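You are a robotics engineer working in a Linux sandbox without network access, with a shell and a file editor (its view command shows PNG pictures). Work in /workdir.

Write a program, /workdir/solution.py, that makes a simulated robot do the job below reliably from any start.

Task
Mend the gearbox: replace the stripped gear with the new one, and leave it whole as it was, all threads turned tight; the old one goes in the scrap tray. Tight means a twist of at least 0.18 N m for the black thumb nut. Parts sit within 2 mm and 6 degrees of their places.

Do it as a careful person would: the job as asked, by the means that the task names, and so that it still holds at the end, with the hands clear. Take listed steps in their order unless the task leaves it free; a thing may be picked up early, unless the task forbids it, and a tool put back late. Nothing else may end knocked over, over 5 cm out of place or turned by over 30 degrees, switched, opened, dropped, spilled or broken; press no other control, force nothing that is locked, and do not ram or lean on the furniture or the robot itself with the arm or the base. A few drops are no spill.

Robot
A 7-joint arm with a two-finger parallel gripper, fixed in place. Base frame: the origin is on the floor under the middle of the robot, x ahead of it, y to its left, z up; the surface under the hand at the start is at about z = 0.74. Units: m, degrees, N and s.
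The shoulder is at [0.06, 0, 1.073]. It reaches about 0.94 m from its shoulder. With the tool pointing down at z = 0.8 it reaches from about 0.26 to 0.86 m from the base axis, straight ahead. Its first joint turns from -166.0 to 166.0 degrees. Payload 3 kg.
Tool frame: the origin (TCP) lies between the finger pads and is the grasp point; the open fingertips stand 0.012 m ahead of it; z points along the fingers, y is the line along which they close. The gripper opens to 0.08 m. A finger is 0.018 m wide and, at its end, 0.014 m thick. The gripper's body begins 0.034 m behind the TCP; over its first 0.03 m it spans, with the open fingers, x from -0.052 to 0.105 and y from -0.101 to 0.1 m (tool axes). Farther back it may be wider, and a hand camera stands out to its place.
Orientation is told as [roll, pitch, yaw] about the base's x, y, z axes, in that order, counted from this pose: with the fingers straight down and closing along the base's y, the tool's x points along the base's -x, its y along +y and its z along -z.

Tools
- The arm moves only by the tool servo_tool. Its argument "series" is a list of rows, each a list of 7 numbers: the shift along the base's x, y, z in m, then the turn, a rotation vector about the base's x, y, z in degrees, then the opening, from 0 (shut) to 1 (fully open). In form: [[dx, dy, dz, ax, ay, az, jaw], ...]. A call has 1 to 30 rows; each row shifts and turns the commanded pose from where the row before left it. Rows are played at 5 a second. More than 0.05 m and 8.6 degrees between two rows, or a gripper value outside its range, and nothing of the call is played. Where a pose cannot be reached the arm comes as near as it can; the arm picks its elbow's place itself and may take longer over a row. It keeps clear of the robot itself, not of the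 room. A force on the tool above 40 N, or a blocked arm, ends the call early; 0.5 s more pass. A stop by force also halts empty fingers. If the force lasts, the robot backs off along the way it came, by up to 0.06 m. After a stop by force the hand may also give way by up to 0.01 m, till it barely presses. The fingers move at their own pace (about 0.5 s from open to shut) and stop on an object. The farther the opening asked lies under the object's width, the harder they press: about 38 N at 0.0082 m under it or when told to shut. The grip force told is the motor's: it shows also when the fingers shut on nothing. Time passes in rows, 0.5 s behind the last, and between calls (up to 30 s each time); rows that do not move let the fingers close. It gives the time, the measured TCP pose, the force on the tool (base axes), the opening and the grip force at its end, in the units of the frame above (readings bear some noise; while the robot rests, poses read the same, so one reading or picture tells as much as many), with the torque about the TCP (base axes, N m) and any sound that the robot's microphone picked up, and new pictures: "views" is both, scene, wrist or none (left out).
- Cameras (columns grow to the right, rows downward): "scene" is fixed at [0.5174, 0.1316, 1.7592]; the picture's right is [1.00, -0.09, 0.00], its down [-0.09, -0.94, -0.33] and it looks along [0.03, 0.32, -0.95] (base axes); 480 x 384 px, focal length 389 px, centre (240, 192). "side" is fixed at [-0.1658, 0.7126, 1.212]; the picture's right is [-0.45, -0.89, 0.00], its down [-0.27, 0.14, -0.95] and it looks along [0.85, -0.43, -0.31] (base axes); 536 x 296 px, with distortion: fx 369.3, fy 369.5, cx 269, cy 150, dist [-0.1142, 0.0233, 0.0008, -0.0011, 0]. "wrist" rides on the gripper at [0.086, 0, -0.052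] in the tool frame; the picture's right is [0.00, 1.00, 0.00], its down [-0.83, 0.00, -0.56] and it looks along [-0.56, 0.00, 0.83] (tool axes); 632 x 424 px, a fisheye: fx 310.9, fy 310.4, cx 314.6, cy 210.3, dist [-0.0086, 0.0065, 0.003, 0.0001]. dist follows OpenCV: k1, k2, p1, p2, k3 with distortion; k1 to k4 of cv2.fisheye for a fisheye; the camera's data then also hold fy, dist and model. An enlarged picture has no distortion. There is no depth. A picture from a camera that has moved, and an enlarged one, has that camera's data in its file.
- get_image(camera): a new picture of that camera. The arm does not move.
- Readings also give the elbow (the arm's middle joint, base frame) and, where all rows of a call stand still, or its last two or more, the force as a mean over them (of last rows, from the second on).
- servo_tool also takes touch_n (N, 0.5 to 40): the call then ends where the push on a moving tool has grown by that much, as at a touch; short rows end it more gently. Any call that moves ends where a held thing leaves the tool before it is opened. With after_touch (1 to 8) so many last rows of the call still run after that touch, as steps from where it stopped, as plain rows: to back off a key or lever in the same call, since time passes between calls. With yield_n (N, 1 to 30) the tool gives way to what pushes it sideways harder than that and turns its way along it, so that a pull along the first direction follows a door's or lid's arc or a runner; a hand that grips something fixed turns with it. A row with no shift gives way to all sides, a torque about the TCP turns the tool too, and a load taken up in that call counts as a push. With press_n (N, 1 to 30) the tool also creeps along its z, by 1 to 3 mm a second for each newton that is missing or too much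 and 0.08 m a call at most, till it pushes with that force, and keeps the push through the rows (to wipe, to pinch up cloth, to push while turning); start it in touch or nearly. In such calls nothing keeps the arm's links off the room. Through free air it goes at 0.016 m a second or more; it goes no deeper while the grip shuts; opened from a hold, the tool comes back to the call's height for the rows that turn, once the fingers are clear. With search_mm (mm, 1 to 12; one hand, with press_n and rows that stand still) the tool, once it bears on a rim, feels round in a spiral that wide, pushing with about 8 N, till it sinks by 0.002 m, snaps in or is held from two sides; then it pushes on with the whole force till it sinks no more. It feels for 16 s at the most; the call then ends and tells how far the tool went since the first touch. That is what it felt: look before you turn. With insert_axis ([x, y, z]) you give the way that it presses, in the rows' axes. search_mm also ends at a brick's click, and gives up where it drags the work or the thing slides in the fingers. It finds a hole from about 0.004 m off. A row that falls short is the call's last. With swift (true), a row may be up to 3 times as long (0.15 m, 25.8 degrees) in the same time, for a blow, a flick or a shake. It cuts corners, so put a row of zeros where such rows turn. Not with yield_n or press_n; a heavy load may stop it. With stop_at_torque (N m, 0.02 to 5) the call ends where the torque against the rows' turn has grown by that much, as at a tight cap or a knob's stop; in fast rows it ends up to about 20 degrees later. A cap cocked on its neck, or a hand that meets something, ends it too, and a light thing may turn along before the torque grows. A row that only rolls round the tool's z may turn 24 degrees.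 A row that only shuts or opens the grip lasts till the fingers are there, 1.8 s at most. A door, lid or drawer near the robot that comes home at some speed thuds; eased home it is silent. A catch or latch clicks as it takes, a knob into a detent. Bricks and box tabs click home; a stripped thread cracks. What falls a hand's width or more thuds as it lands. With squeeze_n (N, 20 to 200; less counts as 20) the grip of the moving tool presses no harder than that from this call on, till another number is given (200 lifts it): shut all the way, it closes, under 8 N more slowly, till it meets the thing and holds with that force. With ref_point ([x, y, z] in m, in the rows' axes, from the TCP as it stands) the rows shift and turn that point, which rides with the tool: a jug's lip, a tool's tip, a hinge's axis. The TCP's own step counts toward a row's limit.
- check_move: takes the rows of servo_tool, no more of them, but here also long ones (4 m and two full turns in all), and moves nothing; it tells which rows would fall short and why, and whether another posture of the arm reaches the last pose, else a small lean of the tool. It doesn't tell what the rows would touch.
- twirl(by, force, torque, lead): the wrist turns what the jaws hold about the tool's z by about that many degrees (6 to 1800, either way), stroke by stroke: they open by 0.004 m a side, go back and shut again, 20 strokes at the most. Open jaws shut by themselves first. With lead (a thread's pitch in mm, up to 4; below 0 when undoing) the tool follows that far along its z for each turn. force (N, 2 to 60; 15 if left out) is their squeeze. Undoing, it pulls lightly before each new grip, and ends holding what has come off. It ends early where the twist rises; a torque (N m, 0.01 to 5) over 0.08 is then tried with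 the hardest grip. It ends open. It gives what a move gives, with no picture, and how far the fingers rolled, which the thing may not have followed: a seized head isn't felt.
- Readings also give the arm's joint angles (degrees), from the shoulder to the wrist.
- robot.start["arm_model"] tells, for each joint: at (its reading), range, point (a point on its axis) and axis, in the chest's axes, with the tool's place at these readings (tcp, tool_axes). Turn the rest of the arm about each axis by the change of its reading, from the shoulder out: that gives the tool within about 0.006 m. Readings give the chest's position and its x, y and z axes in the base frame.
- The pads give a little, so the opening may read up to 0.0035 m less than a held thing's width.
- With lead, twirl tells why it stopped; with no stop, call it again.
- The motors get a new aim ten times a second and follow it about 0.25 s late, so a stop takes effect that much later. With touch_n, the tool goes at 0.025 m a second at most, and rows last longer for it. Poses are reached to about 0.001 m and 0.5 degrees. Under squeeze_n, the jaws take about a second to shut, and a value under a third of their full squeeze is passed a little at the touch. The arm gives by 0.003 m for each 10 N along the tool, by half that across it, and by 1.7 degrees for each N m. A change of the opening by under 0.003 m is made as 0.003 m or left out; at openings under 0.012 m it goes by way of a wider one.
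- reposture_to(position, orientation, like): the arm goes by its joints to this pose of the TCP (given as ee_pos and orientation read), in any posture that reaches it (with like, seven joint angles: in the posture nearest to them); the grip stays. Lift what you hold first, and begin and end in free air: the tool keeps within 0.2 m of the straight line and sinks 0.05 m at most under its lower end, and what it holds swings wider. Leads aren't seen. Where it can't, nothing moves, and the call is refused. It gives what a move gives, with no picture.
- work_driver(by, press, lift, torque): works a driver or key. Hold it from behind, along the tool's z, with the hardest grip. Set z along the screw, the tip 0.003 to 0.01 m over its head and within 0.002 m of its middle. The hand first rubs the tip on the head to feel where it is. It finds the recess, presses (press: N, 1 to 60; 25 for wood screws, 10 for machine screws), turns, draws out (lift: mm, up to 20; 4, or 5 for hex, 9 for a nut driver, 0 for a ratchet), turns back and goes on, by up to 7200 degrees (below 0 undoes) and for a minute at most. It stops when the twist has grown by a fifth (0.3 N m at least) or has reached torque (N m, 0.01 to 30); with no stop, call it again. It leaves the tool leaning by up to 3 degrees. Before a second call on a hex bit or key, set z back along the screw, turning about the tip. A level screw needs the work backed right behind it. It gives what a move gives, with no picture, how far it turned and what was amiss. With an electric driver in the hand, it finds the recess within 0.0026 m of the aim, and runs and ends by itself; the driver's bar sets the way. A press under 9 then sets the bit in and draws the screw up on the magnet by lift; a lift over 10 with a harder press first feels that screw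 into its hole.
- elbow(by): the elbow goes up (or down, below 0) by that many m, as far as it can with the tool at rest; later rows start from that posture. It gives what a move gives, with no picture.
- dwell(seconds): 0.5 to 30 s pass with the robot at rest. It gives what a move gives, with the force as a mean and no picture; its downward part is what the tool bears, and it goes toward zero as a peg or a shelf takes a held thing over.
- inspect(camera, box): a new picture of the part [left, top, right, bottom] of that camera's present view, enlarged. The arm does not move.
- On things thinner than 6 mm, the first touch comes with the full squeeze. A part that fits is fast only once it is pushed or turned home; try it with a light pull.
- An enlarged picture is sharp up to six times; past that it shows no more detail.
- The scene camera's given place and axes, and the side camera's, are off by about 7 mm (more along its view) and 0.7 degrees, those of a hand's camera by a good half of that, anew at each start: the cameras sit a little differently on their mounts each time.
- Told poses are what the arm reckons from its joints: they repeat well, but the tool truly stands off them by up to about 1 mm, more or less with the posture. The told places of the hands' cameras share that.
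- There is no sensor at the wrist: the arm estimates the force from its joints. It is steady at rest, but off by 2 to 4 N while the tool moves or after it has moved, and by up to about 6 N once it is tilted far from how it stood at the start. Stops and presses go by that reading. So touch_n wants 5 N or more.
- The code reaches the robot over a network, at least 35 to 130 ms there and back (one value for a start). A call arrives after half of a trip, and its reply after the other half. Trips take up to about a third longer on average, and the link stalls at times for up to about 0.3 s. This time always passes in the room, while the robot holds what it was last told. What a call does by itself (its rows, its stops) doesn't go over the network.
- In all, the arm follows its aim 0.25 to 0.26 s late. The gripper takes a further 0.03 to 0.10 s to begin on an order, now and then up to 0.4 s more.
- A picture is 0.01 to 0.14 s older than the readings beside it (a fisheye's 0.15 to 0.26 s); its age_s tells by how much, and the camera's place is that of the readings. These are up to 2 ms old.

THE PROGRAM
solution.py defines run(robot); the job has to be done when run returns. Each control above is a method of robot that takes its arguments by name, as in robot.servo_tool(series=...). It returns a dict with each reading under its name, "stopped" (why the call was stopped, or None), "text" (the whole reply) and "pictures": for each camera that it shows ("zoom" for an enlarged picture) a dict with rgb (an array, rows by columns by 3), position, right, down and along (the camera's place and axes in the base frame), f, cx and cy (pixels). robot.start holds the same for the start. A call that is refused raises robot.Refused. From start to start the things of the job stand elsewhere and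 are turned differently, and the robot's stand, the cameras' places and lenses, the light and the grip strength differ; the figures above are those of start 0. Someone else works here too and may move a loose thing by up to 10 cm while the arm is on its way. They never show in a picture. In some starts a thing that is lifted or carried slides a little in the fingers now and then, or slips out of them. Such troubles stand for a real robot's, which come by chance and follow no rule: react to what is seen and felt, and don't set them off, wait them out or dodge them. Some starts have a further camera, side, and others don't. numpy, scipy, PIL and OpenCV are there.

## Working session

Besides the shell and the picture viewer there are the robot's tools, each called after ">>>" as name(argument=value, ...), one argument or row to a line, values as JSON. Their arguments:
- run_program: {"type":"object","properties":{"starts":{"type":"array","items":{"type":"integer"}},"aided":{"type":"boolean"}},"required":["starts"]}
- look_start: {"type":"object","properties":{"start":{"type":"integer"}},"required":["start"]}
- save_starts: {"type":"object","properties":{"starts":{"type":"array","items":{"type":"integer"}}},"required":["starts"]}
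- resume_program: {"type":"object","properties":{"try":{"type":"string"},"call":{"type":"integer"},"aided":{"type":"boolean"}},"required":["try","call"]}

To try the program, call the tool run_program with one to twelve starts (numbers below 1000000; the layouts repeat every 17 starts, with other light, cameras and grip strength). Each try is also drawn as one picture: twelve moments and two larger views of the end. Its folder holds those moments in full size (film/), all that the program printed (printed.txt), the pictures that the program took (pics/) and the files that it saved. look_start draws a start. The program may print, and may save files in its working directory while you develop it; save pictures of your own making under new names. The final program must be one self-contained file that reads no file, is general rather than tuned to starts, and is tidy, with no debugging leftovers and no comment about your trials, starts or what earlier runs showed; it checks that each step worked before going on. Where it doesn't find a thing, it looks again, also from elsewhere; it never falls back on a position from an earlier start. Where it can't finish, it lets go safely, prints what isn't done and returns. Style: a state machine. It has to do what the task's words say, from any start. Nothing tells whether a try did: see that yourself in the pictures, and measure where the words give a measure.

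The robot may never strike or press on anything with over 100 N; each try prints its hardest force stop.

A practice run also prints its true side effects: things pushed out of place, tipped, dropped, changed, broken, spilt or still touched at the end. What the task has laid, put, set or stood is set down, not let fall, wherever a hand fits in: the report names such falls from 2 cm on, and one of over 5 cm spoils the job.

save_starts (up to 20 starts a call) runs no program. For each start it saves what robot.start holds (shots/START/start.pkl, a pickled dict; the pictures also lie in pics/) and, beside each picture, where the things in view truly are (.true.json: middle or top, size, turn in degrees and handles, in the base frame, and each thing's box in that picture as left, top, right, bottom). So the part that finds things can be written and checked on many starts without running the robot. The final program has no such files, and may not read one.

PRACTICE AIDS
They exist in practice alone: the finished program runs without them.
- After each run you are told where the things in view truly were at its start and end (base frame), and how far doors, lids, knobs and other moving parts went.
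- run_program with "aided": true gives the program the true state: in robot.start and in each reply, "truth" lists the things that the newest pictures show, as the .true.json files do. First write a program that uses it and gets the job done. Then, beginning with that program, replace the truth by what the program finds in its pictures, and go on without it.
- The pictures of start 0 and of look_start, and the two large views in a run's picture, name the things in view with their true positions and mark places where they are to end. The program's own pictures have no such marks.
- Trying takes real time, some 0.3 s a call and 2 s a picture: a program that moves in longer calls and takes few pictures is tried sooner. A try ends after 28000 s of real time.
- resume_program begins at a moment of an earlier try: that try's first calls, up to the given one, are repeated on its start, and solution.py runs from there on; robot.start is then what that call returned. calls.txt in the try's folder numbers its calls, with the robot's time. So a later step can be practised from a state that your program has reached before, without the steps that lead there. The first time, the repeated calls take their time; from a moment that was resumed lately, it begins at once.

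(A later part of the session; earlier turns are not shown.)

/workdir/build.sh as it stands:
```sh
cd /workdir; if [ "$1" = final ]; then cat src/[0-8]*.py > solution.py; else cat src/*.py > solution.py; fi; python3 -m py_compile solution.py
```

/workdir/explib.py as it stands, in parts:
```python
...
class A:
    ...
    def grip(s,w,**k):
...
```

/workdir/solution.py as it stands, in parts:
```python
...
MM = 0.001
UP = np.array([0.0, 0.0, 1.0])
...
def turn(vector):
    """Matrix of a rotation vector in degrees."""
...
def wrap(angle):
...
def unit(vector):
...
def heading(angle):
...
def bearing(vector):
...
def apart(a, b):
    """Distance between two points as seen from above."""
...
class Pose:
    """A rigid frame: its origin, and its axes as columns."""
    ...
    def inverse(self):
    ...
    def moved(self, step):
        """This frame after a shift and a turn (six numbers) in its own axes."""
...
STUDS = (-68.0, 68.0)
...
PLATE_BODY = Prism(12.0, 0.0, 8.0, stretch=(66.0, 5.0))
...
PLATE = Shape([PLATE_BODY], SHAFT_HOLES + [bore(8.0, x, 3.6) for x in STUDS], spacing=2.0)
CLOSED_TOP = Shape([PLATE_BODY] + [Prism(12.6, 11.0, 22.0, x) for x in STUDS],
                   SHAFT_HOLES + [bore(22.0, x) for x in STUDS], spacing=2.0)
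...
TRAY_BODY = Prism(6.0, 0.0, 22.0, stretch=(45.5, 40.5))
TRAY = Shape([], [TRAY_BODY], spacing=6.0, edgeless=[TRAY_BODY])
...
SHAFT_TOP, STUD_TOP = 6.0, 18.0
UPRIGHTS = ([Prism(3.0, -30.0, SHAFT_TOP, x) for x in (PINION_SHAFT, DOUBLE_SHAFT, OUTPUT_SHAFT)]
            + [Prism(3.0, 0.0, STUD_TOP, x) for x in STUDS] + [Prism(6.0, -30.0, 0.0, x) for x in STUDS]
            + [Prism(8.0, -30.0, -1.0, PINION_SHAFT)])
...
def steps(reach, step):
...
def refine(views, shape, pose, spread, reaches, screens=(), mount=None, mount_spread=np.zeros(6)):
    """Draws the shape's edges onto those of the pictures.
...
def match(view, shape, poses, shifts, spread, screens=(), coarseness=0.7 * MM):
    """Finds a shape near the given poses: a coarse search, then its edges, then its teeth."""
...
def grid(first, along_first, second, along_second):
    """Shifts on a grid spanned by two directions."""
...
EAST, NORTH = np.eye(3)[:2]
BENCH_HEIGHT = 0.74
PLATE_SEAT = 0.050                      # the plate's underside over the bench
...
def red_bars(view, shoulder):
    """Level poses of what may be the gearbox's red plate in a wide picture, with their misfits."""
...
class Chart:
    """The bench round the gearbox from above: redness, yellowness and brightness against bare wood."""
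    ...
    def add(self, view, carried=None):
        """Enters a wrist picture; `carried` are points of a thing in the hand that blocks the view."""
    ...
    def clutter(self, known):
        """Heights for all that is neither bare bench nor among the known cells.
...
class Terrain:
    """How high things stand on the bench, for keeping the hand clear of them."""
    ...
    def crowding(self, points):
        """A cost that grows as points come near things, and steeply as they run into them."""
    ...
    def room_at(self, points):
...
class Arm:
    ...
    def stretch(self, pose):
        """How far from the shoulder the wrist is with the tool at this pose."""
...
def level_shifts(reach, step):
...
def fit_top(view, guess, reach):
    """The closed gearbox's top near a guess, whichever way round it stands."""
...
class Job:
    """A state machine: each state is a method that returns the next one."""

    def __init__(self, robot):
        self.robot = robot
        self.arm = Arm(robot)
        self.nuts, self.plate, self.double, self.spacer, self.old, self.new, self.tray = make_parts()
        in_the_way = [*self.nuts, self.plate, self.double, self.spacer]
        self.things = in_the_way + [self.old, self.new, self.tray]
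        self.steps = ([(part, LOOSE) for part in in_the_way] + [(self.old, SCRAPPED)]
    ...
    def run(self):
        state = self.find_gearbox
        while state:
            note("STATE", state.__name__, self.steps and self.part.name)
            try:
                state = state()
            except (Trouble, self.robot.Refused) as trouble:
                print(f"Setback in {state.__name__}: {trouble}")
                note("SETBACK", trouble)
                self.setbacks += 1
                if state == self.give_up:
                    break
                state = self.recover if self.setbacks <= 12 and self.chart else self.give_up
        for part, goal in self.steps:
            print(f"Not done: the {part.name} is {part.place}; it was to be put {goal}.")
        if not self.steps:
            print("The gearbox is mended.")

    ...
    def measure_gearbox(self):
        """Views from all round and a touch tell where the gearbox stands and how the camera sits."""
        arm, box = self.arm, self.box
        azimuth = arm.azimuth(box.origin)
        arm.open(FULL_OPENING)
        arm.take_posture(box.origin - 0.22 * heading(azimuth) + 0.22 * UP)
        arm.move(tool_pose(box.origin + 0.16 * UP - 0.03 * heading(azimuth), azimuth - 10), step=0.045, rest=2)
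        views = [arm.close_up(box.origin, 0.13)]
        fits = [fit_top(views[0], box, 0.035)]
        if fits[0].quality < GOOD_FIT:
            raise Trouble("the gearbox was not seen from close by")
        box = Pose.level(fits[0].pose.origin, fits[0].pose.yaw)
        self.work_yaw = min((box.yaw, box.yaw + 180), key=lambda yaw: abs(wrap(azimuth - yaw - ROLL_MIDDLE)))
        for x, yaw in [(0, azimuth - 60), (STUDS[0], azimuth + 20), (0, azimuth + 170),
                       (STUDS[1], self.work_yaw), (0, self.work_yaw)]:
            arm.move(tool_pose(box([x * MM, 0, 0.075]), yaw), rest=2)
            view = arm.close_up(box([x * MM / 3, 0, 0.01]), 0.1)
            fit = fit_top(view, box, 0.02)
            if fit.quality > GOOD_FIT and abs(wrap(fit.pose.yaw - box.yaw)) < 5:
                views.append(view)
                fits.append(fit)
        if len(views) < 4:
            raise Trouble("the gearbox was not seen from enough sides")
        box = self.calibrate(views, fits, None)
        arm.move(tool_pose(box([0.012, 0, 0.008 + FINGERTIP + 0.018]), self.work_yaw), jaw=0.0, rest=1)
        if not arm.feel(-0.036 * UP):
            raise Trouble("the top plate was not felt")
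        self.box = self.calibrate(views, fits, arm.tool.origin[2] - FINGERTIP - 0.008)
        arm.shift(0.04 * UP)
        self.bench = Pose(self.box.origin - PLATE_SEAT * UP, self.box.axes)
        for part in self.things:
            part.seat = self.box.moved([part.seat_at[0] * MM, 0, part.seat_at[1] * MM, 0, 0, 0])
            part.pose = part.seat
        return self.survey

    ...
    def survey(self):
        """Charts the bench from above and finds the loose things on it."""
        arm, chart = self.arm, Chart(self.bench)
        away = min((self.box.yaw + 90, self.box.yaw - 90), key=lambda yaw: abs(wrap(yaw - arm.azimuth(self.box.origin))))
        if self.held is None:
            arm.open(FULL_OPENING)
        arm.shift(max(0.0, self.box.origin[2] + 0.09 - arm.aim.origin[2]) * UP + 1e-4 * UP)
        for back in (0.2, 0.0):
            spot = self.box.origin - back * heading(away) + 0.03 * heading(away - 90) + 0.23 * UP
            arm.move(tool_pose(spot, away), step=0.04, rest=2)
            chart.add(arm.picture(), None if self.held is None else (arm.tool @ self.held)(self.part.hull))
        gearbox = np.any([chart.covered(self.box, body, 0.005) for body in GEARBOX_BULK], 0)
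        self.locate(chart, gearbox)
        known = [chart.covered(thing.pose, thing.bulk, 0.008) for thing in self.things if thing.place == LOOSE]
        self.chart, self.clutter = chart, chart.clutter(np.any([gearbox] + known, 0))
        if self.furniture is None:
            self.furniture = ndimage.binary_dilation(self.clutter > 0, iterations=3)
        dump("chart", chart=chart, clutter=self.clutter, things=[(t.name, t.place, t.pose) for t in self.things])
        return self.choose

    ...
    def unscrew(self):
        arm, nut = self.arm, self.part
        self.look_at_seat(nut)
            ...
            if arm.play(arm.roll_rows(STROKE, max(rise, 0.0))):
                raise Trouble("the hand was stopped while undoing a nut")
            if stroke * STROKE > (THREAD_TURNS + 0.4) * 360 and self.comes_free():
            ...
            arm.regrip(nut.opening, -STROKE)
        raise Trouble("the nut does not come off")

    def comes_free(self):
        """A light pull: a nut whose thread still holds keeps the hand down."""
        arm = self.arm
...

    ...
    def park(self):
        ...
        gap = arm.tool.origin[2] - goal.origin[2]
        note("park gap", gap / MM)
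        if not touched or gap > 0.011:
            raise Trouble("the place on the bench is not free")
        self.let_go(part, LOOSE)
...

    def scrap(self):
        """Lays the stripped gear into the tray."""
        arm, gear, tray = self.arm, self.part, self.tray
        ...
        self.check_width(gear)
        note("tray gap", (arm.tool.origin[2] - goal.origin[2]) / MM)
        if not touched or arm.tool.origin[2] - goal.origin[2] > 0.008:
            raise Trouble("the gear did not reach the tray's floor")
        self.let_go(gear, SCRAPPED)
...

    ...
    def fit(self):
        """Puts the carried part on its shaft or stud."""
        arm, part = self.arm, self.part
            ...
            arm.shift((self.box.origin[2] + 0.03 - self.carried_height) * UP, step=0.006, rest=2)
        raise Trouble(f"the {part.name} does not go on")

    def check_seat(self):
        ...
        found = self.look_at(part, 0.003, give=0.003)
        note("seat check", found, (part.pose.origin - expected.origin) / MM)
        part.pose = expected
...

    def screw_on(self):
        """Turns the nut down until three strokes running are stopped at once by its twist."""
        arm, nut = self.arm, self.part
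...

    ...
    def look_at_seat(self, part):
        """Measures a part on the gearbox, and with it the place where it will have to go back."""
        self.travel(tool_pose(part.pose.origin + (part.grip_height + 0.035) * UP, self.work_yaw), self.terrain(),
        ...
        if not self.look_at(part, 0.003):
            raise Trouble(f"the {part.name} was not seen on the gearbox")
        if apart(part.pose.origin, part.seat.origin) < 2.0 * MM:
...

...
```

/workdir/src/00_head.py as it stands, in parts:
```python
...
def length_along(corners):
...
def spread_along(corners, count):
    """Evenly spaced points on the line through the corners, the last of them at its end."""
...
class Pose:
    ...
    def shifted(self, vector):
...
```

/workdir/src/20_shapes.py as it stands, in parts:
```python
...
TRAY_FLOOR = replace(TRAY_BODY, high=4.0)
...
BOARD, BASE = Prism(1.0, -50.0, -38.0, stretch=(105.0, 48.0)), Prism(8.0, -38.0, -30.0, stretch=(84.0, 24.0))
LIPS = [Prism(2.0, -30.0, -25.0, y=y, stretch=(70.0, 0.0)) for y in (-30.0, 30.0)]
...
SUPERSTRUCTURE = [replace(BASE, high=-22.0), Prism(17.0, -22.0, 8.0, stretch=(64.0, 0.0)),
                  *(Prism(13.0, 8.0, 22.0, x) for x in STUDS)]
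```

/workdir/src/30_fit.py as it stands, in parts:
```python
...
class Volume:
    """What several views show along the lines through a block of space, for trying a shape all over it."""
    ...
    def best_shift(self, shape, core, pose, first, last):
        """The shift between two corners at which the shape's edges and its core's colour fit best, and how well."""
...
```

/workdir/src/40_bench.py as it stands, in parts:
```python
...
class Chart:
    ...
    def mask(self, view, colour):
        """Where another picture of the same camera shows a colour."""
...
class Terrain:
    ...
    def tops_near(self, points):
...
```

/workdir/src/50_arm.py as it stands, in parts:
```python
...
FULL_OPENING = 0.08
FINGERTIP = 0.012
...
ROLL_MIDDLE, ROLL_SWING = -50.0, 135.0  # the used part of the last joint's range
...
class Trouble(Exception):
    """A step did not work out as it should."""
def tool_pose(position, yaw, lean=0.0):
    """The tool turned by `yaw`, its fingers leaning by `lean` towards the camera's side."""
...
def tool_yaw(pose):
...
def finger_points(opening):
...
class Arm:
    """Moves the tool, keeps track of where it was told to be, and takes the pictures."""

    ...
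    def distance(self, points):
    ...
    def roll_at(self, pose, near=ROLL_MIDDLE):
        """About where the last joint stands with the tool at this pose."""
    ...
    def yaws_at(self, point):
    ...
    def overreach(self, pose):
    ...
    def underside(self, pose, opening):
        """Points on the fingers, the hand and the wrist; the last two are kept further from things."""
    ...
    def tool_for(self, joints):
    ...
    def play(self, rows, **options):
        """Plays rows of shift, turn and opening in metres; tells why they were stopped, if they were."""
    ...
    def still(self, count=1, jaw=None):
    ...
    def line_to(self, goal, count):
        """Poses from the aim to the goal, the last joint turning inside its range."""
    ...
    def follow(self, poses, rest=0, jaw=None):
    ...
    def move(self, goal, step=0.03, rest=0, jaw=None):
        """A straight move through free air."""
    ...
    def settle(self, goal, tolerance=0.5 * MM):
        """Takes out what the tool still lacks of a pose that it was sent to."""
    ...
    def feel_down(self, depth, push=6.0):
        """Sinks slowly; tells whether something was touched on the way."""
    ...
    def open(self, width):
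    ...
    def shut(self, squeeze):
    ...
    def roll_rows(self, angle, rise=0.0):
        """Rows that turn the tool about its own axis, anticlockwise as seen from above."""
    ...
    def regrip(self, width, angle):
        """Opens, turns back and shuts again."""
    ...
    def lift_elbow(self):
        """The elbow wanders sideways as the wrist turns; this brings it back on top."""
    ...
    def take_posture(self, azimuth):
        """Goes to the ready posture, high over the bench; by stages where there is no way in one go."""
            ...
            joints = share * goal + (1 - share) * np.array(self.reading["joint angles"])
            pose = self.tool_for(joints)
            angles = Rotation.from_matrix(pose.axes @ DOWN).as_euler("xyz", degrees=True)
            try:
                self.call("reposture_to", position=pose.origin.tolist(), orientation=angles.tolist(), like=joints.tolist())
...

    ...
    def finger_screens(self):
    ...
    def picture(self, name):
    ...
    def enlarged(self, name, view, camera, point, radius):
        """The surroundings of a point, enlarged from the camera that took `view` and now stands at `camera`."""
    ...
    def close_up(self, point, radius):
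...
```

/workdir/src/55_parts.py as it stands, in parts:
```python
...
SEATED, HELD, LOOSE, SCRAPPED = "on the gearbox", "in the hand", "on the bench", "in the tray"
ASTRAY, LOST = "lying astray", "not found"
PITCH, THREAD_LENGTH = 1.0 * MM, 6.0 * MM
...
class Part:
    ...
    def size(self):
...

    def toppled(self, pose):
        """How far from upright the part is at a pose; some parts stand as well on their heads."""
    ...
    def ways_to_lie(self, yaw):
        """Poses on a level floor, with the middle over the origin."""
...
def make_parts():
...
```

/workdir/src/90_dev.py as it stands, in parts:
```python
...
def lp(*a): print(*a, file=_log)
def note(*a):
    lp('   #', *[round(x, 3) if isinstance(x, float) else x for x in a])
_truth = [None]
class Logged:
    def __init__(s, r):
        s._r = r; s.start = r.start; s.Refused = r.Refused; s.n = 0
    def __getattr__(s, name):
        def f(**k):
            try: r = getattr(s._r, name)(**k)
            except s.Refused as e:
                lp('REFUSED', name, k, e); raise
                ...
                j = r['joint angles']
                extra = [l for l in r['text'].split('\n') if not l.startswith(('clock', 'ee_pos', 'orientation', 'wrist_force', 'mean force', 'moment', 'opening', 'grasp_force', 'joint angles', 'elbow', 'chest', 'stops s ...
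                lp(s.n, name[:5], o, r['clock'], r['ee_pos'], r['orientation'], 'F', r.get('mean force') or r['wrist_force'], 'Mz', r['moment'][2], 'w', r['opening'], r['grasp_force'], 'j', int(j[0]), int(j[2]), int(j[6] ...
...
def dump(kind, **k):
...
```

```bash
cd /workdir && python3 - <<'E'
p='src/50_arm.py'; s=open(p).read()
s=s.replace('''            pose = self.tool_for(joints)
''','''            pose = self.tool_for(joints)
            pose.origin[2] = max(pose.origin[2], BENCH_HEIGHT + 0.25)
''')
open(p,'w').write(s)
E
cat > src/56_site.py <<'E'


# ---------------------------------------------------------------------------------- the workplace

class Workplace:
    """What is known of the gearbox, of the bench round it and of the things on both."""

    def __init__(self):
        self.nuts, self.plate, self.double, self.spacer, self.old, self.new, self.tray = make_parts()
        self.things = [*self.nuts, self.plate, self.double, self.spacer, self.old, self.new, self.tray]
        self.box = self.bench = None
        self.chart = self.clutter = self.furniture = None

    def set_gearbox(self, box):
        self.box, self.bench = box, box.shifted(-PLATE_SEAT * UP)
        for part in self.things:
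            part.pose = part.seat = box @ Pose([part.seat_at[0] * MM, 0, part.seat_at[1] * MM])

    def others(self, part):
        """The other things whose places are known."""
        return [thing for thing in self.things if thing is not part and thing.place not in (HELD, LOST)]

    def terrain(self, without=None):
        bodies = [(self.box, body) for body in [BOARD, BASE, *LIPS, *UPRIGHTS]]
        return Terrain(self.chart, self.clutter, bodies + [body for thing in self.others(without) for body in thing.bodies])

    def screens(self, part):
        """What may stand between a camera and a part."""
        return [(self.box, body) for body in UPRIGHTS] + [
            (other.pose, body) for other in self.others(part) if other.place == SEATED for body in other.shape.solids]

    # reading a chart

    def enter(self, chart):
        self.chart = chart
        self.locate()
        known = [self.covered([(thing.pose, thing.bulk)], 0.008) for thing in self.things if thing.place == LOOSE]
        self.clutter = chart.clutter(np.any([self.gearbox_cells(BOARD)] + known, 0))
        if self.furniture is None:
            self.furniture = ndimage.binary_dilation(self.clutter > 0, iterations=3)

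    def covered(self, bodies, margin):
        return np.any([self.chart.covered(pose, body, margin) for pose, body in bodies], 0)

    def gearbox_cells(self, *more):
        return self.covered([(self.box, body) for body in [*SUPERSTRUCTURE, *more]], 0.005)

    def patches(self, thing):
        """Patches of a thing's colour, with how ill their size fits it if it stands upright."""
        ignored = np.zeros_like(self.chart.seen) if self.furniture is None else self.furniture.copy()
        if thing.colour not in (is_yellow, is_orange, is_blue):
            ignored |= self.gearbox_cells()
        return [(pose, max(abs(side - size) / (0.008 + 0.2 * size) for side, size in zip(sides, thing.size)))
                for pose, *sides in self.chart.patches(thing.colour, thing.shape.height / 2, ignored)]

    def locate(self):
        """Gives each thing on the bench the patch of its colour and size nearest to where it was."""
        sought = [thing for thing in self.things if thing.place == LOOSE
                  or (thing.place == LOST and (thing is self.tray or self.furniture is None))]
        pairs = [(apart(pose.origin, thing.pose.origin) + 0.05 * misfit, thing, pose)
                 for thing in sought for pose, misfit in self.patches(thing) if misfit < 1.3]
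        for thing in sought:
            thing.place = LOST
        for _, thing, pose in sorted(pairs, key=lambda pair: pair[0]):
            taken = any(other.place == LOOSE and other.colour == thing.colour and apart(other.pose.origin, pose.origin) < 0.01
                        for other in sought)
            if thing.place == LOST and not taken:
                if thing is self.tray and self.old.place == SCRAPPED:
                    self.old.pose = self.old.pose.shifted(pose.origin - thing.pose.origin)
                thing.place, thing.pose = LOOSE, pose

    def likely_spots(self, part):
        """Where to look for a missing part: at patches of its colour, then where a chart would not show it."""
        last = part.pose.origin
        alike = [other.middle for other in self.others(part) if other.colour == part.colour]
        patches = [pose for pose, misfit in self.patches(part) if misfit < 4.0
                   and all(apart(pose.origin, middle) > 0.012 for middle in alike)]
        patches.sort(key=lambda pose: apart(pose.origin, last))
        hidden = [self.bench @ Pose([x, y, 0]) for x, y in product((-0.07, 0.0, 0.07), (-0.022, 0.022))]
        hidden.sort(key=lambda pose: apart(pose.origin, last))
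        return patches[:3] + [Pose.level([*last[:2], self.bench.origin[2]], part.pose.yaw)] + hidden

    def take_note(self, part, pose):
        """Tells from its pose where a part has got to."""
        part.pose = pose
        middle, height = part.middle, self.bench.local(pose(part.hull))[:, 2].min()
        self.clutter[self.covered(part.bodies, 0.014) & ~self.furniture] = 0.0
        level = part.toppled(pose) < 8.0
        raised = middle[2] - part.seat(part.centre)[2]
        if (level and apart(middle, part.seat.origin) < 3.0 * MM and abs(raised - part.unscrewed) < 3.0 * MM
                and (part.is_round or abs(wrap(pose.yaw - part.seat.yaw)) < 5.0)):
            part.place, part.pose = SEATED, part.seat.shifted(part.unscrewed * UP)
        elif part is self.old and self.in_tray(middle):
            part.place = SCRAPPED
        elif level and height < 2.5 * MM and self.terrain(without=part).room_at(middle) > part.size[1] / 2:
            part.place, part.pose = LOOSE, Pose.level([*middle[:2], self.bench.origin[2]], pose.yaw)
        else:
            part.place = ASTRAY

    def in_tray(self, point):
        local = self.tray.pose.local(point) / MM
        return self.tray.place == LOOSE and TRAY_BODY.gap(local) < -15.0 and local[2] < TRAY_BODY.high + 4.0

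    def bar(self, spot, radius=0.02):
        """Notes that something unknown stands at a spot."""
        self.clutter[np.linalg.norm(self.chart.points - spot, axis=-1) < radius] = 0.03
E
cat > src/57_hand.py <<'E'


# ---------------------------------------------------------------------------------- handling parts

CARRY_SQUEEZE, UNDO_SQUEEZE, TIGHTEN_SQUEEZE = 32.0, 45.0, 38.0
CARRY_HEIGHT = 0.035            # over the bare bench: above any loose part, wherever it may have got to
PLAY = 0.012                    # how much wider than a part the fingers are held to go round it
LEANS = steps(45.0, 3.0)


class Hand:
    """Takes, carries and leaves parts, and plans the poses for that."""

    def __init__(self, arm, site):
        self.arm, self.site = arm, site
        self.part = self.held = None    # the carried part, and its pose in the tool's frame
        self.span = 0.0                 # its width between the fingers
        self.proper = False             # whether it is held in the way that it is fitted

    @property
    def pose(self):
        return self.arm.tool @ self.held

    @property
    def tilt(self):
        return 180.0 - self.held.tilt

    @property
    def work_yaw(self):
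        """The tool's yaw along the gearbox."""
        box = self.site.box
        return min((box.yaw, box.yaw + 180), key=lambda yaw: abs(wrap(self.arm.azimuth(box.origin) - yaw - ROLL_MIDDLE)))

    # taking and leaving

    def check_width(self, part, span):
        if abs(self.arm.opening - span) > 0.003:
            raise Trouble(f"the fingers do not hold the {part.name}")

    def check_hold(self):
        self.check_width(self.part, self.span)

    def come_down(self, part, grip, span):
        """Brings the open fingers down round a part."""
        arm, above = self.arm, grip.shifted(0.024 * UP)
        arm.move(above.shifted(max(0.0, arm.aim.origin[2] - above.origin[2]) * UP), jaw=span + PLAY)
        arm.move(above, step=0.01, rest=1)
        arm.settle(above, 0.8 * MM)
        if arm.feel_down(arm.tool.origin[2] - grip.origin[2], 8.0):
            if arm.tool.origin[2] > grip.origin[2] + 0.003:
                raise Trouble(f"the fingers met something over the {part.name}")
            arm.rise(1.0 * MM)

    def take(self, part, grip, span):
        self.come_down(part, grip, span)
        self.arm.shut(CARRY_SQUEEZE)
        self.check_width(part, span)
        self.lift(part, span)

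    def lift(self, part, span):
        """Raises the part between the shut fingers, which have squared it up, clear of what it stands on."""
        arm = self.arm
        seen = arm.tool.inverse() @ part.pose
        axis, side = unit(seen.axes[:, 2] * [1, 0, 1]), np.copysign(1.0, seen.axes[1, 1]) * NORTH
        axes = np.column_stack([np.cross(side, axis), side, axis])
        self.held = Pose(seen(part.centre) * [1, 0, 1] - axes @ part.centre, axes)
        self.part, self.span, self.proper = part, span, part.place != ASTRAY
        rise = self.site.box.origin[2] + part.pin_top * MM + 0.006 - part.pose.origin[2]
        if part.place != SEATED:
            rise = self.site.terrain(without=part).lift_needed(part.pose(part.hull), 0.02)
        part.place = HELD
        note("PICK", part.name)
        arm.rise(max(rise, 0.003), step=0.006)
        self.check_hold()

    def release(self, place):
        """Notes that the carried part is no longer in the hand."""
        self.part.place, self.part.pose = place, self.pose
        self.part = self.held = None
        note("DROP")

    def let_go(self, place):
        self.release(place)
        self.arm.open(self.span + PLAY)
        self.arm.rise(0.035)

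    # going places

    def route(self, goal, terrain):
        """The corners of a way that keeps a carried part over the bare bench, where that is no long way round."""
        arm = self.arm
        ends = [arm.aim.origin, goal.origin]
        if self.part is None:
            return ends
        hull = self.held(self.part.hull[::2]) @ arm.aim.axes.T
        corners = self.site.box(grid(EAST, steps(0.15, 0.15), NORTH, np.array([-0.095, 0.095])))
        corners[:, 2] = np.mean(ends, 0)[2]

        def cost(way):
            length = length_along(way)[-1]
            points = spread_along(way, int(length / 0.01) + 1)
            beyond = np.maximum(arm.distance(points) - max(0.76, *arm.distance(np.array(ends))), 0)
            return length * np.mean(1.0 + 100.0 * terrain.tops_near(points[:, None] + hull).max(1) + 200.0 * beyond)

        return min(([ends[0], *vias, ends[1]] for count in (0, 1, 2) for vias in permutations(corners, count)), key=cost)

    def travel(self, goal, jaw=None):
        """Goes to a pose as low as is safe, rising over what stands on the way."""
        arm, terrain = self.arm, self.site.terrain()
        way = self.route(goal, terrain)
        path = arm.line_to(goal, int(np.ceil(length_along(way)[-1] / 0.02)))
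        path = [Pose(origin, pose.axes) for origin, pose in zip(spread_along(way, len(path)), path)]
        path = [arm.aim] + [pose.shifted(-arm.overreach(pose) * heading(arm.azimuth(pose.origin))) for pose in path]
        heights = np.array([pose.origin[2] + max(0.0, self.lift_needed(pose, terrain, jaw)) for pose in path])
        index = np.arange(len(path))
        heights = np.max(heights - 0.025 * np.maximum(np.abs(index[:, None] - index) - 1, 0), 1)
        poses, last = [], arm.aim
        for pose in [Pose([*low.origin[:2], z], low.axes) for low, z in zip(path, heights)] + [goal]:
            count = int(np.ceil(np.linalg.norm(pose.origin - last.origin) / 0.035 - 1e-6))
            poses += [Pose(origin, last.axes) for origin in np.linspace(last.origin, pose.origin, count + 1)[1:-1]] + [pose]
            last = pose
        arm.follow(poses, rest=2, jaw=jaw)

    def lift_needed(self, pose, terrain, jaw=None):
        carried = [] if self.part is None else [(pose @ self.held)(self.part.hull)]
        points = np.concatenate([self.arm.underside(pose, max(self.arm.opening, jaw or 0.0))] + carried)
        return terrain.lift_needed(points, CARRY_HEIGHT)

    def hover(self, pose, height, jaw=None):
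        """Goes to at least a height over a pose, clear of what stands there."""
        height = max(height, self.lift_needed(pose, self.site.terrain(), jaw))
        self.travel(pose.shifted(height * UP), jaw)

    # choosing poses

    def roomiest(self, options, terrain):
        """Of (pose, span, cost) for the tool, the one within reach that leaves the hand most room."""
        arm, work_yaw = self.arm, self.work_yaw

        def plain_cost(option):
            pose, _, cost = option
            lean = 180.0 - pose.tilt
            return (cost + 3000.0 * arm.overreach(pose) + 0.3 * lean + 0.003 * abs(wrap(tool_yaw(pose) - work_yaw))
                    + 100.0 * (abs(arm.roll_at(pose) - ROLL_MIDDLE) > ROLL_SWING - max(0.0, lean - 15.0)))

        best, least = None, np.inf
        for cost, (pose, span, _) in sorted(zip(map(plain_cost, options), options), key=lambda pair: pair[0]):
            if cost >= least:
                break
            cost += terrain.crowding(arm.underside(pose, span + PLAY))
            if cost < least:
                best, least = (pose, span), cost
        if best is None or arm.overreach(best[0]) > 0.012:
            raise Trouble("the place is out of reach")
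        note("plan", self.site.box.local(best[0].origin), "roll", arm.roll_at(best[0]), "lean", 180 - best[0].tilt, "span", best[1], "over", arm.overreach(best[0]), "crowd", terrain.crowding(arm.underside(best[0], best[1] + PLAY)), "cost", float(least))
        return best

    def proper_grip(self, part):
        """The pose and span for taking a part that stands on the bench; far out, the fingers have to lean."""
        yaws = self.arm.yaws_at(part.pose.origin) if part.is_round else [part.pose.yaw, part.pose.yaw + 180]
        options = []
        for lean, yaw in product(LEANS, yaws):
            tip = FINGERTIP * np.cos(np.radians(lean)) + 0.009 * np.sin(np.radians(abs(lean)))
            pose = tool_pose(part.pose.origin + (part.grip_height - FINGERTIP + tip) * UP, yaw, lean)
            options.append((pose.shifted(-0.008 * pose.axes[:, 2] * [1, 1, 0]), part.width, 0.0))
        return self.roomiest(options, self.site.terrain(without=part))

    def righting_grip(self, part):
        """The pose and span for taking a part as it lies, such that the hand can then turn it upright."""
        square_to = part.pose.axes[:, 2 if part.is_round else 0]
        yaws = [bearing(square_to), bearing(square_to) + 180, *self.arm.yaws_at(part.middle)]
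        yaws = [yaw for yaw in yaws if abs(heading(yaw + 90) @ square_to) < (0.15 if part.is_round else 0.01)]
        bodies, options = part.shape.smooth.bodies, []
        for body, yaw, lean in product(bodies, yaws, LEANS[::2]):
            span = 2 * (body.radius + body.stretch[1]) * MM
            tilt = min(part.toppled(Pose(axes=turn((last - lean) * heading(yaw + 90)) @ part.pose.axes))
                       for last in np.arange(-21.0, 43.0, 9.0))
            central = tool_pose(part.pose((body.low + body.high) / 2 * MM * UP), yaw, lean)
            for depth in np.array([0.0, 3.0, 6.0, 9.0]) * MM:
                pose = central.shifted(-depth * central.axes[:, 2])
                levels = part.pose.local(pose(finger_points(span)))[:, 2] / MM
                if all(other.radius <= body.radius or levels.min() > other.high + 1 or levels.max() < other.low - 1
                       for other in bodies):
                    options.append((pose, span, 0.6 * max(0.0, tilt - 25.0) + 1e5 * depth ** 2))
        return self.roomiest(options, self.site.terrain(without=part))

    def resting_pose(self, point, yaws, terrain, uprightness):
        """The tool's pose that has the carried part touch a floor at a point, as upright as is asked and can be."""
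        hull, options = self.held(self.part.hull), []
        for lean, yaw in product(LEANS, yaws):
            pose = tool_pose([0, 0, 0], yaw, lean)
            lowest = pose(hull)[:, 2].min()
            fall = max(0.0, lowest - pose(finger_points(self.span))[:, 2].min() + 1.0 * MM)
            foot = [*(pose @ self.held)(self.part.centre)[:2], lowest - fall]
            cost = uprightness * self.part.toppled(pose @ self.held) + 1500.0 * fall
            options.append((pose.shifted(point - foot), self.span, cost))
        return self.roomiest(options, terrain)[0]

    def fitting_pose(self, point):
        """The tool's pose that has the carried part upright at a point, and turned as on its seat."""
        axes = tool_pose(point, self.work_yaw).axes
        if self.tilt > 2.0 or not self.part.is_round:
            axes = turn(unit(np.cross(axes @ self.held.axes[:, 2], UP)) * self.tilt) @ axes
        if not self.part.is_round:
            axes = turn([0, 0, wrap(self.part.seat.yaw - Pose(axes=axes @ self.held.axes).yaw)]) @ axes
        return Pose(point - axes @ self.held.origin, axes)

    def free_spot(self, terrain):
        """A place on the bench, near the gearbox, with room round the carried part."""
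        part, bench = self.part, self.site.bench
        local = level_shifts(0.3, 0.01)
        spots = bench(local)
        spine = np.linspace(-1, 1, 9)[:, None] * part.bulk.stretch[0] * MM * bench.axes[:, 0]
        room = terrain.room_at(spots[:, None] + spine).min(1) - part.size[1] / 2
        cost = (np.linalg.norm(spots - part.seat.origin, axis=1) + np.linalg.norm(spots - self.pose.origin, axis=1) / 2
                + 10.0 * np.maximum((0.04 if self.proper else 0.07) - room, 0)
                + 10.0 * np.maximum(0.12 - PLATE_BODY.gap(local / MM) * MM, 0)
                + 10.0 * np.maximum(np.abs(self.arm.distance(spots) - 0.57) - 0.15, 0))
        cost[room < 0.012] = np.inf
        if not np.isfinite(cost.min()):
            raise Trouble("there is no room on the bench")
        return spots[np.argmin(cost)]
E
cat > src/58_sight.py <<'E'


# ---------------------------------------------------------------------------------- looking at parts

GOOD_FIT = 0.45


class Sight:
    """Measures things with the camera on the hand."""

    def __init__(self, arm, site, hand):
        self.arm, self.site, self.hand = arm, site, hand

    def screens(self, part):
        screens = self.arm.finger_screens() + self.site.screens(part)
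        if self.hand.part not in (None, part):
            screens += [(self.hand.pose, body) for body in self.hand.part.shape.solids]
        return screens

    def calibrate(self, views, fits, height=None):
        """Fits the camera's seat on the hand and the gearbox to all views together; `height` is the plate's, if felt."""
        rows = np.concatenate([np.hstack([np.eye(3), -view.told.axes]) for view in views] + [0.1 * np.eye(6)[3:]])
        wanted = np.concatenate([fit.pose.origin for fit in fits] + [np.zeros(3)])
        if height is not None:
            rows, wanted = np.vstack([rows, 100 * np.eye(6)[2]]), np.append(wanted, 100 * height)
        solution = np.linalg.lstsq(rows, wanted, rcond=None)[0]
        fit = refine(views, CLOSED_TOP, Pose.level(solution[:3], fits[-1].pose.yaw),
                     [0.003, 0.003, 0.003 * (height is None), 0, 0, 1], np.array([2, 1.5, 1, 0.7, 0.5, 0.5]) * MM,
                     mount=np.append(solution[3:], np.zeros(3)), mount_spread=[0.005] * 3 + [0.5] * 3)
        note("calib", fit.pose.origin, fit.pose.yaw, fit.mount, fit.quality)
        if fit.quality < GOOD_FIT:
            raise Trouble("the views of the gearbox do not agree")
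        self.arm.mount = fit.mount
        return fit.pose

    def look_at(self, part, reach, give=0.0):
        """Measures a thing that stands level near where it is thought to be; tells whether it is there."""
        site, screens = self.site, self.screens(part)
        view = self.arm.close_up(part.middle, 0.575 * part.size[0] + reach + 0.004)
        halves = (0, 180) if part is site.plate and part.place == LOOSE else (0,)
        coarseness = (0.7 if part.is_round else 1.2 if part is site.plate else 2.5) * MM
        skews = [0.0] if part.is_round else steps(8.0, 1.5)
        spread = [0.004 - give, 0.004 - give, give, 0, 0, 0 if part.is_round else 2]
        fits = [match(view, part.shape, [part.pose.moved([0, 0, 0, 0, 0, half + skew]) for skew in skews],
                      level_shifts(reach, coarseness), spread, screens, coarseness) for half in halves]
        fit = max(fits, key=lambda fit: fit.quality)
        note("look", part.name, (fit.pose.origin - part.pose.origin) / MM, fit.pose.origin, *[f.quality for f in fits])
        dump("look", view=view, shape=part.name, guess=part.pose, fit=fit, screens=screens, tool=self.arm.tool, box=site.box)
        found = fit.quality > (0.72 if part is site.tray else GOOD_FIT)
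        if found:
            part.pose = fit.pose
        return found

    def look_in_hand(self):
        """Measures how the carried part sits between the fingers; tells whether it was made out."""
        hand, part, tool = self.hand, self.hand.part, self.arm.tool
        hand.check_hold()
        view = self.arm.close_up(hand.pose(part.centre), part.size[0] / 2 + 0.012)
        tilts = steps(12.0, 4.0) if part.is_round else steps(8.0, 1.0)
        poses = [tool @ Pose(axes=turn([0, tilt, 0])) @ hand.held for tilt in tilts]
        shifts = grid(tool.axes[:, 0], steps(0.01, 0.7 * MM), tool.axes[:, 2], steps(0.01, 0.7 * MM))
        spread = [0.004, 0.001, 0.004, 0.7, 4.0, 0 if part.is_round else 0.7]
        fit = match(view, part.shape, poses, shifts, spread, self.screens(part))
        seen = tool.inverse() @ fit.pose
        note("hand", part.name, (seen.origin - hand.held.origin) / MM, seen.origin / MM, seen.axes[:, 2], fit.quality)
        dump("hand", view=view, shape=part.name, guess=hand.pose, fit=fit, screens=self.screens(part), tool=tool)
        if fit.quality < GOOD_FIT:
            return False
        if part.is_round:
            axis = seen.axes[:, 2]
            across = unit(np.cross(NORTH, axis))
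            seen.axes = np.column_stack([across, np.cross(axis, across), axis])
        hand.held = seen
        return True

    def viewpoints(self, point, distance):
        """Three poses of the tool that show a point from all round; for a far point they lean towards it."""
        azimuth = self.arm.azimuth(point)
        for lean in (0.0, 10.0, 20.0, 30.0, 40.0):
            slant = Pose(point, turn(-lean * heading(azimuth + 90)))
            rolls = ROLL_MIDDLE + (120.0 - lean) * np.array([-1, 0, 1])
            poses = [slant @ tool_pose(distance * UP, azimuth - roll) for roll in rolls]
            if not any(self.arm.overreach(pose) for pose in poses):
                return poses if self.arm.roll < ROLL_MIDDLE else poses[::-1]
        raise Trouble("the place is out of reach")

    def examine(self, part, spot, reach=0.03):
        """Looks for a part near a spot on the bench, however it may lie; gives its pose if it is there."""
        site = self.site
        pile = site.terrain().tops_near(spot.origin + level_shifts(reach + 0.01, 0.01)).max()
        point, views = spot.origin + (0.01 + min(pile, 0.05) / 2) * UP, []
        for pose in self.viewpoints(point, 0.06 + part.size[0] / 2):
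            self.hand.hover(pose, 0.0, jaw=FULL_OPENING)
            views.append(self.arm.close_up(point, part.size[0] / 2 + reach + 0.015))
        masks = [site.chart.mask(view, part.colour) for view in views]
        fit = find_part(views, masks, part, spot, reach, min(pile, 0.07), site.others(part), site.screens(part))
        note("examine", part.name, site.box.local(spot.origin), site.box.local(fit.pose(part.centre)), "tilt", fit.pose.tilt, fit.quality)
        dump("examine", views=views, wood=site.chart.wood, shape=part.name, spot=spot, reach=reach, pile=pile, fit=fit, box=site.box, screens=site.screens(part), others=[(o.name, o.place, o.pose) for o in site.others(part)])
        return fit.pose if fit.quality > GOOD_FIT else None


def find_part(views, masks, part, spot, reach, pile, others, screens):
    """Tries all ways in which a part can lie near a spot, on the bench or on things up to `pile` high."""
    shape, cell = part.shape.smooth, np.clip(part.size[0] / 25, 1.0 * MM, 2.0 * MM)
    poses = [pose.shifted(spot.origin) for pose in part.ways_to_lie(spot.yaw)]
    first, last = np.array([-reach, -reach, -2.0 * MM]), np.array([reach, reach, pile + 4.0 * MM])
    extent = np.concatenate([pose(part.hull) for pose in poses])
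    volume = Volume(views, masks, extent.min(0) + first - 2 * cell, extent.max(0) + last + 2 * cell, cell)
    for other in others:
        if other.shape is not TRAY:
            volume.colour[other.holds(volume.points)] = -2.0
    tries = []
    for pose in poses:
        shift, score = volume.best_shift(shape, part.core, pose, first, last)
        tries.append((score, pose.shifted(shift)))
    tries.sort(key=lambda pair: -pair[0])
    spread = [0.003, 0.003, 0.003, 8.0, 8.0, 0 if part.is_round else 3.0]
    fits = [refine(views, shape, pose, spread, np.array([1.5, 1.0, 0.7, 0.5, 0.5]) * cell, screens) for _, pose in tries[:6]]
    return max(fits, key=lambda fit: fit.quality)
E
python3 - <<'E'
p='/workdir/src/55_parts.py'; s=open(p).read()
s=s.replace('''    def toppled(self, pose):''','''    def holds(self, points):
        """Which of the points lie inside the part."""
        local = self.pose.local(points) / MM
        return np.any([(body.gap(local) < 0) & (body.low < local[..., 2]) & (local[..., 2] < body.high)
                       for body in self.shape.solids], 0)

    def toppled(self, pose):''')
open(p,'w').write(s)
E
cat > src/60_job.py <<'E'


# ---------------------------------------------------------------------------------- the job

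STROKE = 239.0                  # how far one stroke of the wrist turns a nut
STROKE_ENDS = (ROLL_MIDDLE - 124.0, ROLL_MIDDLE + 115.0)
TIGHT = 0.3                     # N m at which a stroke stops: well over what the job asks, as readings are rough
MOST_SETBACKS, MOST_STATES = 20, 500


class Job:
    """A state machine: each state is a method that returns the next one."""

    def __init__(self, robot):
        self.robot = robot
        self.arm, self.site = Arm(robot), Workplace()
        self.hand = Hand(self.arm, self.site)
        self.sight = Sight(self.arm, self.site, self.hand)
        site = self.site
        in_the_way = [*site.nuts, site.plate, site.double, site.spacer]
        self.steps = ([(part, LOOSE) for part in in_the_way] + [(site.old, SCRAPPED)]
                      + [(part, SEATED) for part in [site.new] + in_the_way[::-1]])
        self.lookouts = ([(None, name) for name in robot.start["pictures"]]
                         + list(product((45.0, 90.0, 135.0, 0.0, -45.0), ("scene", "wrist"))))
        self.rough_box = None
        self.setbacks = 0

    @property
    def part(self):
        return self.steps[0][0]

    @property
    def goal(self):
        return self.steps[0][1]

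    def run(self):
        state, count = self.find_gearbox, 0
        last_states = {self.give_up: self.withdraw, self.withdraw: None}
        while state:
            count += 1
            if (self.setbacks > MOST_SETBACKS or count > MOST_STATES) and state not in last_states:
                state = self.give_up
            note("STATE", state.__name__, self.steps and self.part.name)
            try:
                state = state()
            except (Trouble, self.robot.Refused, np.linalg.LinAlgError) as trouble:
                print(f"Setback in {state.__name__}: {trouble}")
                note("SETBACK", trouble)
                self.setbacks += 1
                state = last_states.get(state, self.recover)
        self.report()

    def report(self):
        if not self.steps:
            print("The gearbox is mended: the new gear is in, both nuts are tight, the old gear is in the tray.")
            return
        print("Not done: the gearbox is not mended.")
        for part, goal in dict(self.steps).items():
            print(f"  The {part.name} is {part.place}; it is still to be {'scrapped' if goal == SCRAPPED else 'fitted'}.")

    # -------------------------------------------------------------- getting to know the bench

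    def find_gearbox(self):
        arm = self.arm
        if not self.lookouts:
            print("The gearbox was not found.")
            return self.give_up
        azimuth, name = self.lookouts.pop(0)
        if azimuth is not None:
            arm.take_posture(azimuth)
        view = arm.picture(name)
        for _, guess in sorted(red_bars(view, arm.shoulder), key=lambda bar: bar[0])[:3]:
            fit = fit_top(arm.enlarged(name, view, view.camera, guess.origin, 0.12), guess, 0.02)
            note("coarse", name, fit.pose.origin, fit.pose.yaw, fit.quality)
            if fit.quality > GOOD_FIT:
                self.rough_box = Pose.level([*fit.pose.origin[:2], guess.origin[2]], fit.pose.yaw)
                return self.measure_gearbox
        return self.find_gearbox

    def measure_gearbox(self):
        """Views from all round and a touch tell where the gearbox stands and how the camera sits."""
        arm, site, box = self.arm, self.site, self.rough_box
        azimuth = arm.azimuth(box.origin)
        arm.open(FULL_OPENING)
        arm.take_posture(azimuth)
        arm.move(tool_pose(box.origin + 0.16 * UP - 0.03 * heading(azimuth), azimuth - 10), rest=2)
        views = [arm.close_up(box.origin, 0.13)]
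        fits = [fit_top(views[0], box, 0.035)]
        if fits[0].quality < GOOD_FIT:
            raise Trouble("the gearbox was not seen from close by")
        site.box = box = Pose.level(fits[0].pose.origin, fits[0].pose.yaw)
        along = self.hand.work_yaw
        for x, yaw in [(0, azimuth - 60), (STUDS[0], azimuth + 20), (0, azimuth + 170), (STUDS[1], along), (0, along)]:
            arm.move(tool_pose(box([x * MM, 0, 0.075]), yaw), rest=2)
            view = arm.close_up(box([x * MM / 3, 0, 0.01]), 0.1)
            fit = fit_top(view, box, 0.02)
            if fit.quality > GOOD_FIT and abs(wrap(fit.pose.yaw - box.yaw)) < 5:
                views.append(view)
                fits.append(fit)
        if len(views) < 4:
            raise Trouble("the gearbox was not seen from enough sides")
        box = self.sight.calibrate(views, fits)
        arm.move(tool_pose(box([0.012, 0, PLATE.height + FINGERTIP + 0.018]), along), jaw=0.0, rest=1)
        if not arm.feel_down(0.036):
            raise Trouble("the top plate was not felt")
        site.set_gearbox(self.sight.calibrate(views, fits, arm.tool.origin[2] - FINGERTIP - PLATE.height))
        arm.rise(0.04, step=0.02)
        return self.survey

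    def survey(self):
        """Charts the bench from above and finds the loose things on it."""
        arm, site = self.arm, self.site
        chart, azimuth = Chart(site.bench), arm.azimuth(site.box.origin)
        away = min((site.box.yaw + 90, site.box.yaw - 90), key=lambda yaw: abs(wrap(yaw - azimuth)))
        arm.rise(max(0.0, site.box.origin[2] + 0.09 - arm.aim.origin[2]), step=0.03)
        for back in (0.2, 0.0):
            pose = tool_pose(site.box.origin - back * heading(away) + 0.03 * heading(away - 90) + 0.23 * UP, away)
            if site.chart is None:
                arm.move(pose, step=0.04, rest=2, jaw=FULL_OPENING)
            else:
                self.hand.travel(pose, jaw=FULL_OPENING)
            chart.add(arm.picture("wrist"))
        site.enter(chart)
        dump("chart", chart=chart, clutter=site.clutter, things=[(t.name, t.place, t.pose) for t in site.things])
        return self.choose

    def search(self):
        """Finds a part that has slipped or been moved."""
        part = self.part
        self.survey()
        for spot in self.site.likely_spots(part):
            pose = self.sight.examine(part, spot)
            if pose is not None:
                self.site.take_note(part, pose)
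                note("found", part.name, part.place)
                return self.choose
        self.setbacks += 6
        raise Trouble(f"the {part.name} was not found")

    def search_tray(self):
        self.survey()
        if self.site.tray.place == LOST:
            self.setbacks += 6
            raise Trouble("the scrap tray was not found")
        return self.choose

    # -------------------------------------------------------------- deciding

    def is_done(self, part, goal):
        return part.place == goal and (goal != SEATED or part.tight)

    def choose(self):
        while self.steps and self.is_done(*self.steps[0]):
            self.steps.pop(0)
        if not self.steps:
            return self.withdraw
        part, goal, hand = self.part, self.goal, self.hand
        lacks_tray = goal == SCRAPPED and self.site.tray.place == LOST
        if part.place == HELD:
            if goal == LOOSE or lacks_tray or not hand.proper or (goal == SEATED and hand.tilt > 10.0):
                return self.park
            return self.scrap if goal == SCRAPPED else self.fit
        self.arm.lift_elbow()
        if lacks_tray:
            return self.search_tray
        if part.place == SEATED and part in self.site.nuts:
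            return self.screw_on if goal == SEATED else self.unscrew
        return {SEATED: self.take_off, LOOSE: self.fetch, ASTRAY: self.pick_up}.get(part.place, self.search)

    def recover(self):
        """After a setback: sees what the hand still holds, and goes up into free air."""
        arm, hand = self.arm, self.hand
        arm.play(arm.still(3))
        if hand.part is not None and arm.opening < 0.004:
            hand.release(LOST)
        if hand.part is None:
            arm.open(min(FULL_OPENING, max(arm.opening + 0.008, 0.03)))
        elif abs(arm.opening - hand.span) > 0.003:
            hand.span, hand.proper = arm.opening, False
        arm.rise(0.03)
        return self.find_gearbox if self.site.bench is None else self.survey if self.site.chart is None else self.choose

    def give_up(self):
        """Sets down what the hand holds."""
        if self.hand.part is not None:
            self.set_down()
            self.hand.let_go(LOOSE)
        return self.withdraw

    def withdraw(self):
        arm = self.arm
        if self.hand.part is not None and arm.feel_down(max(0.01, self.hand.pose.origin[2] - BENCH_HEIGHT)):
            self.hand.let_go(ASTRAY)
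        arm.take_posture(arm.azimuth(arm.aim.origin))
        return None

    # -------------------------------------------------------------- taking apart

    def look_at_seat(self, part):
        """Measures a part on the gearbox, and with it the place where it will have to go back."""
        self.hand.hover(tool_pose(part.pose.origin + part.grip_height * UP, self.hand.work_yaw), 0.035, part.width + 0.032)
        if not self.sight.look_at(part, 0.003):
            part.place = LOST
            raise Trouble(f"the {part.name} was not seen on the gearbox")
        if apart(part.pose.origin, part.seat.origin) < 2.0 * MM:
            part.seat = Pose([*part.pose.origin[:2], part.seat.origin[2]], (part.seat if part.is_round else part.pose).axes)
            if part is self.site.old:
                self.site.new.seat = part.seat

    def grip_nut(self, nut, roll, squeeze):
        """Shuts the fingers on a nut on its stud, with the wrist wound back for a stroke."""
        arm = self.arm
        place = nut.seat.origin + (nut.unscrewed + nut.grip_height) * UP
        self.hand.come_down(nut, tool_pose(place, arm.azimuth(place) - roll), nut.width)
        arm.shut(squeeze)

    def turn_nut(self, nut, angle, **options):
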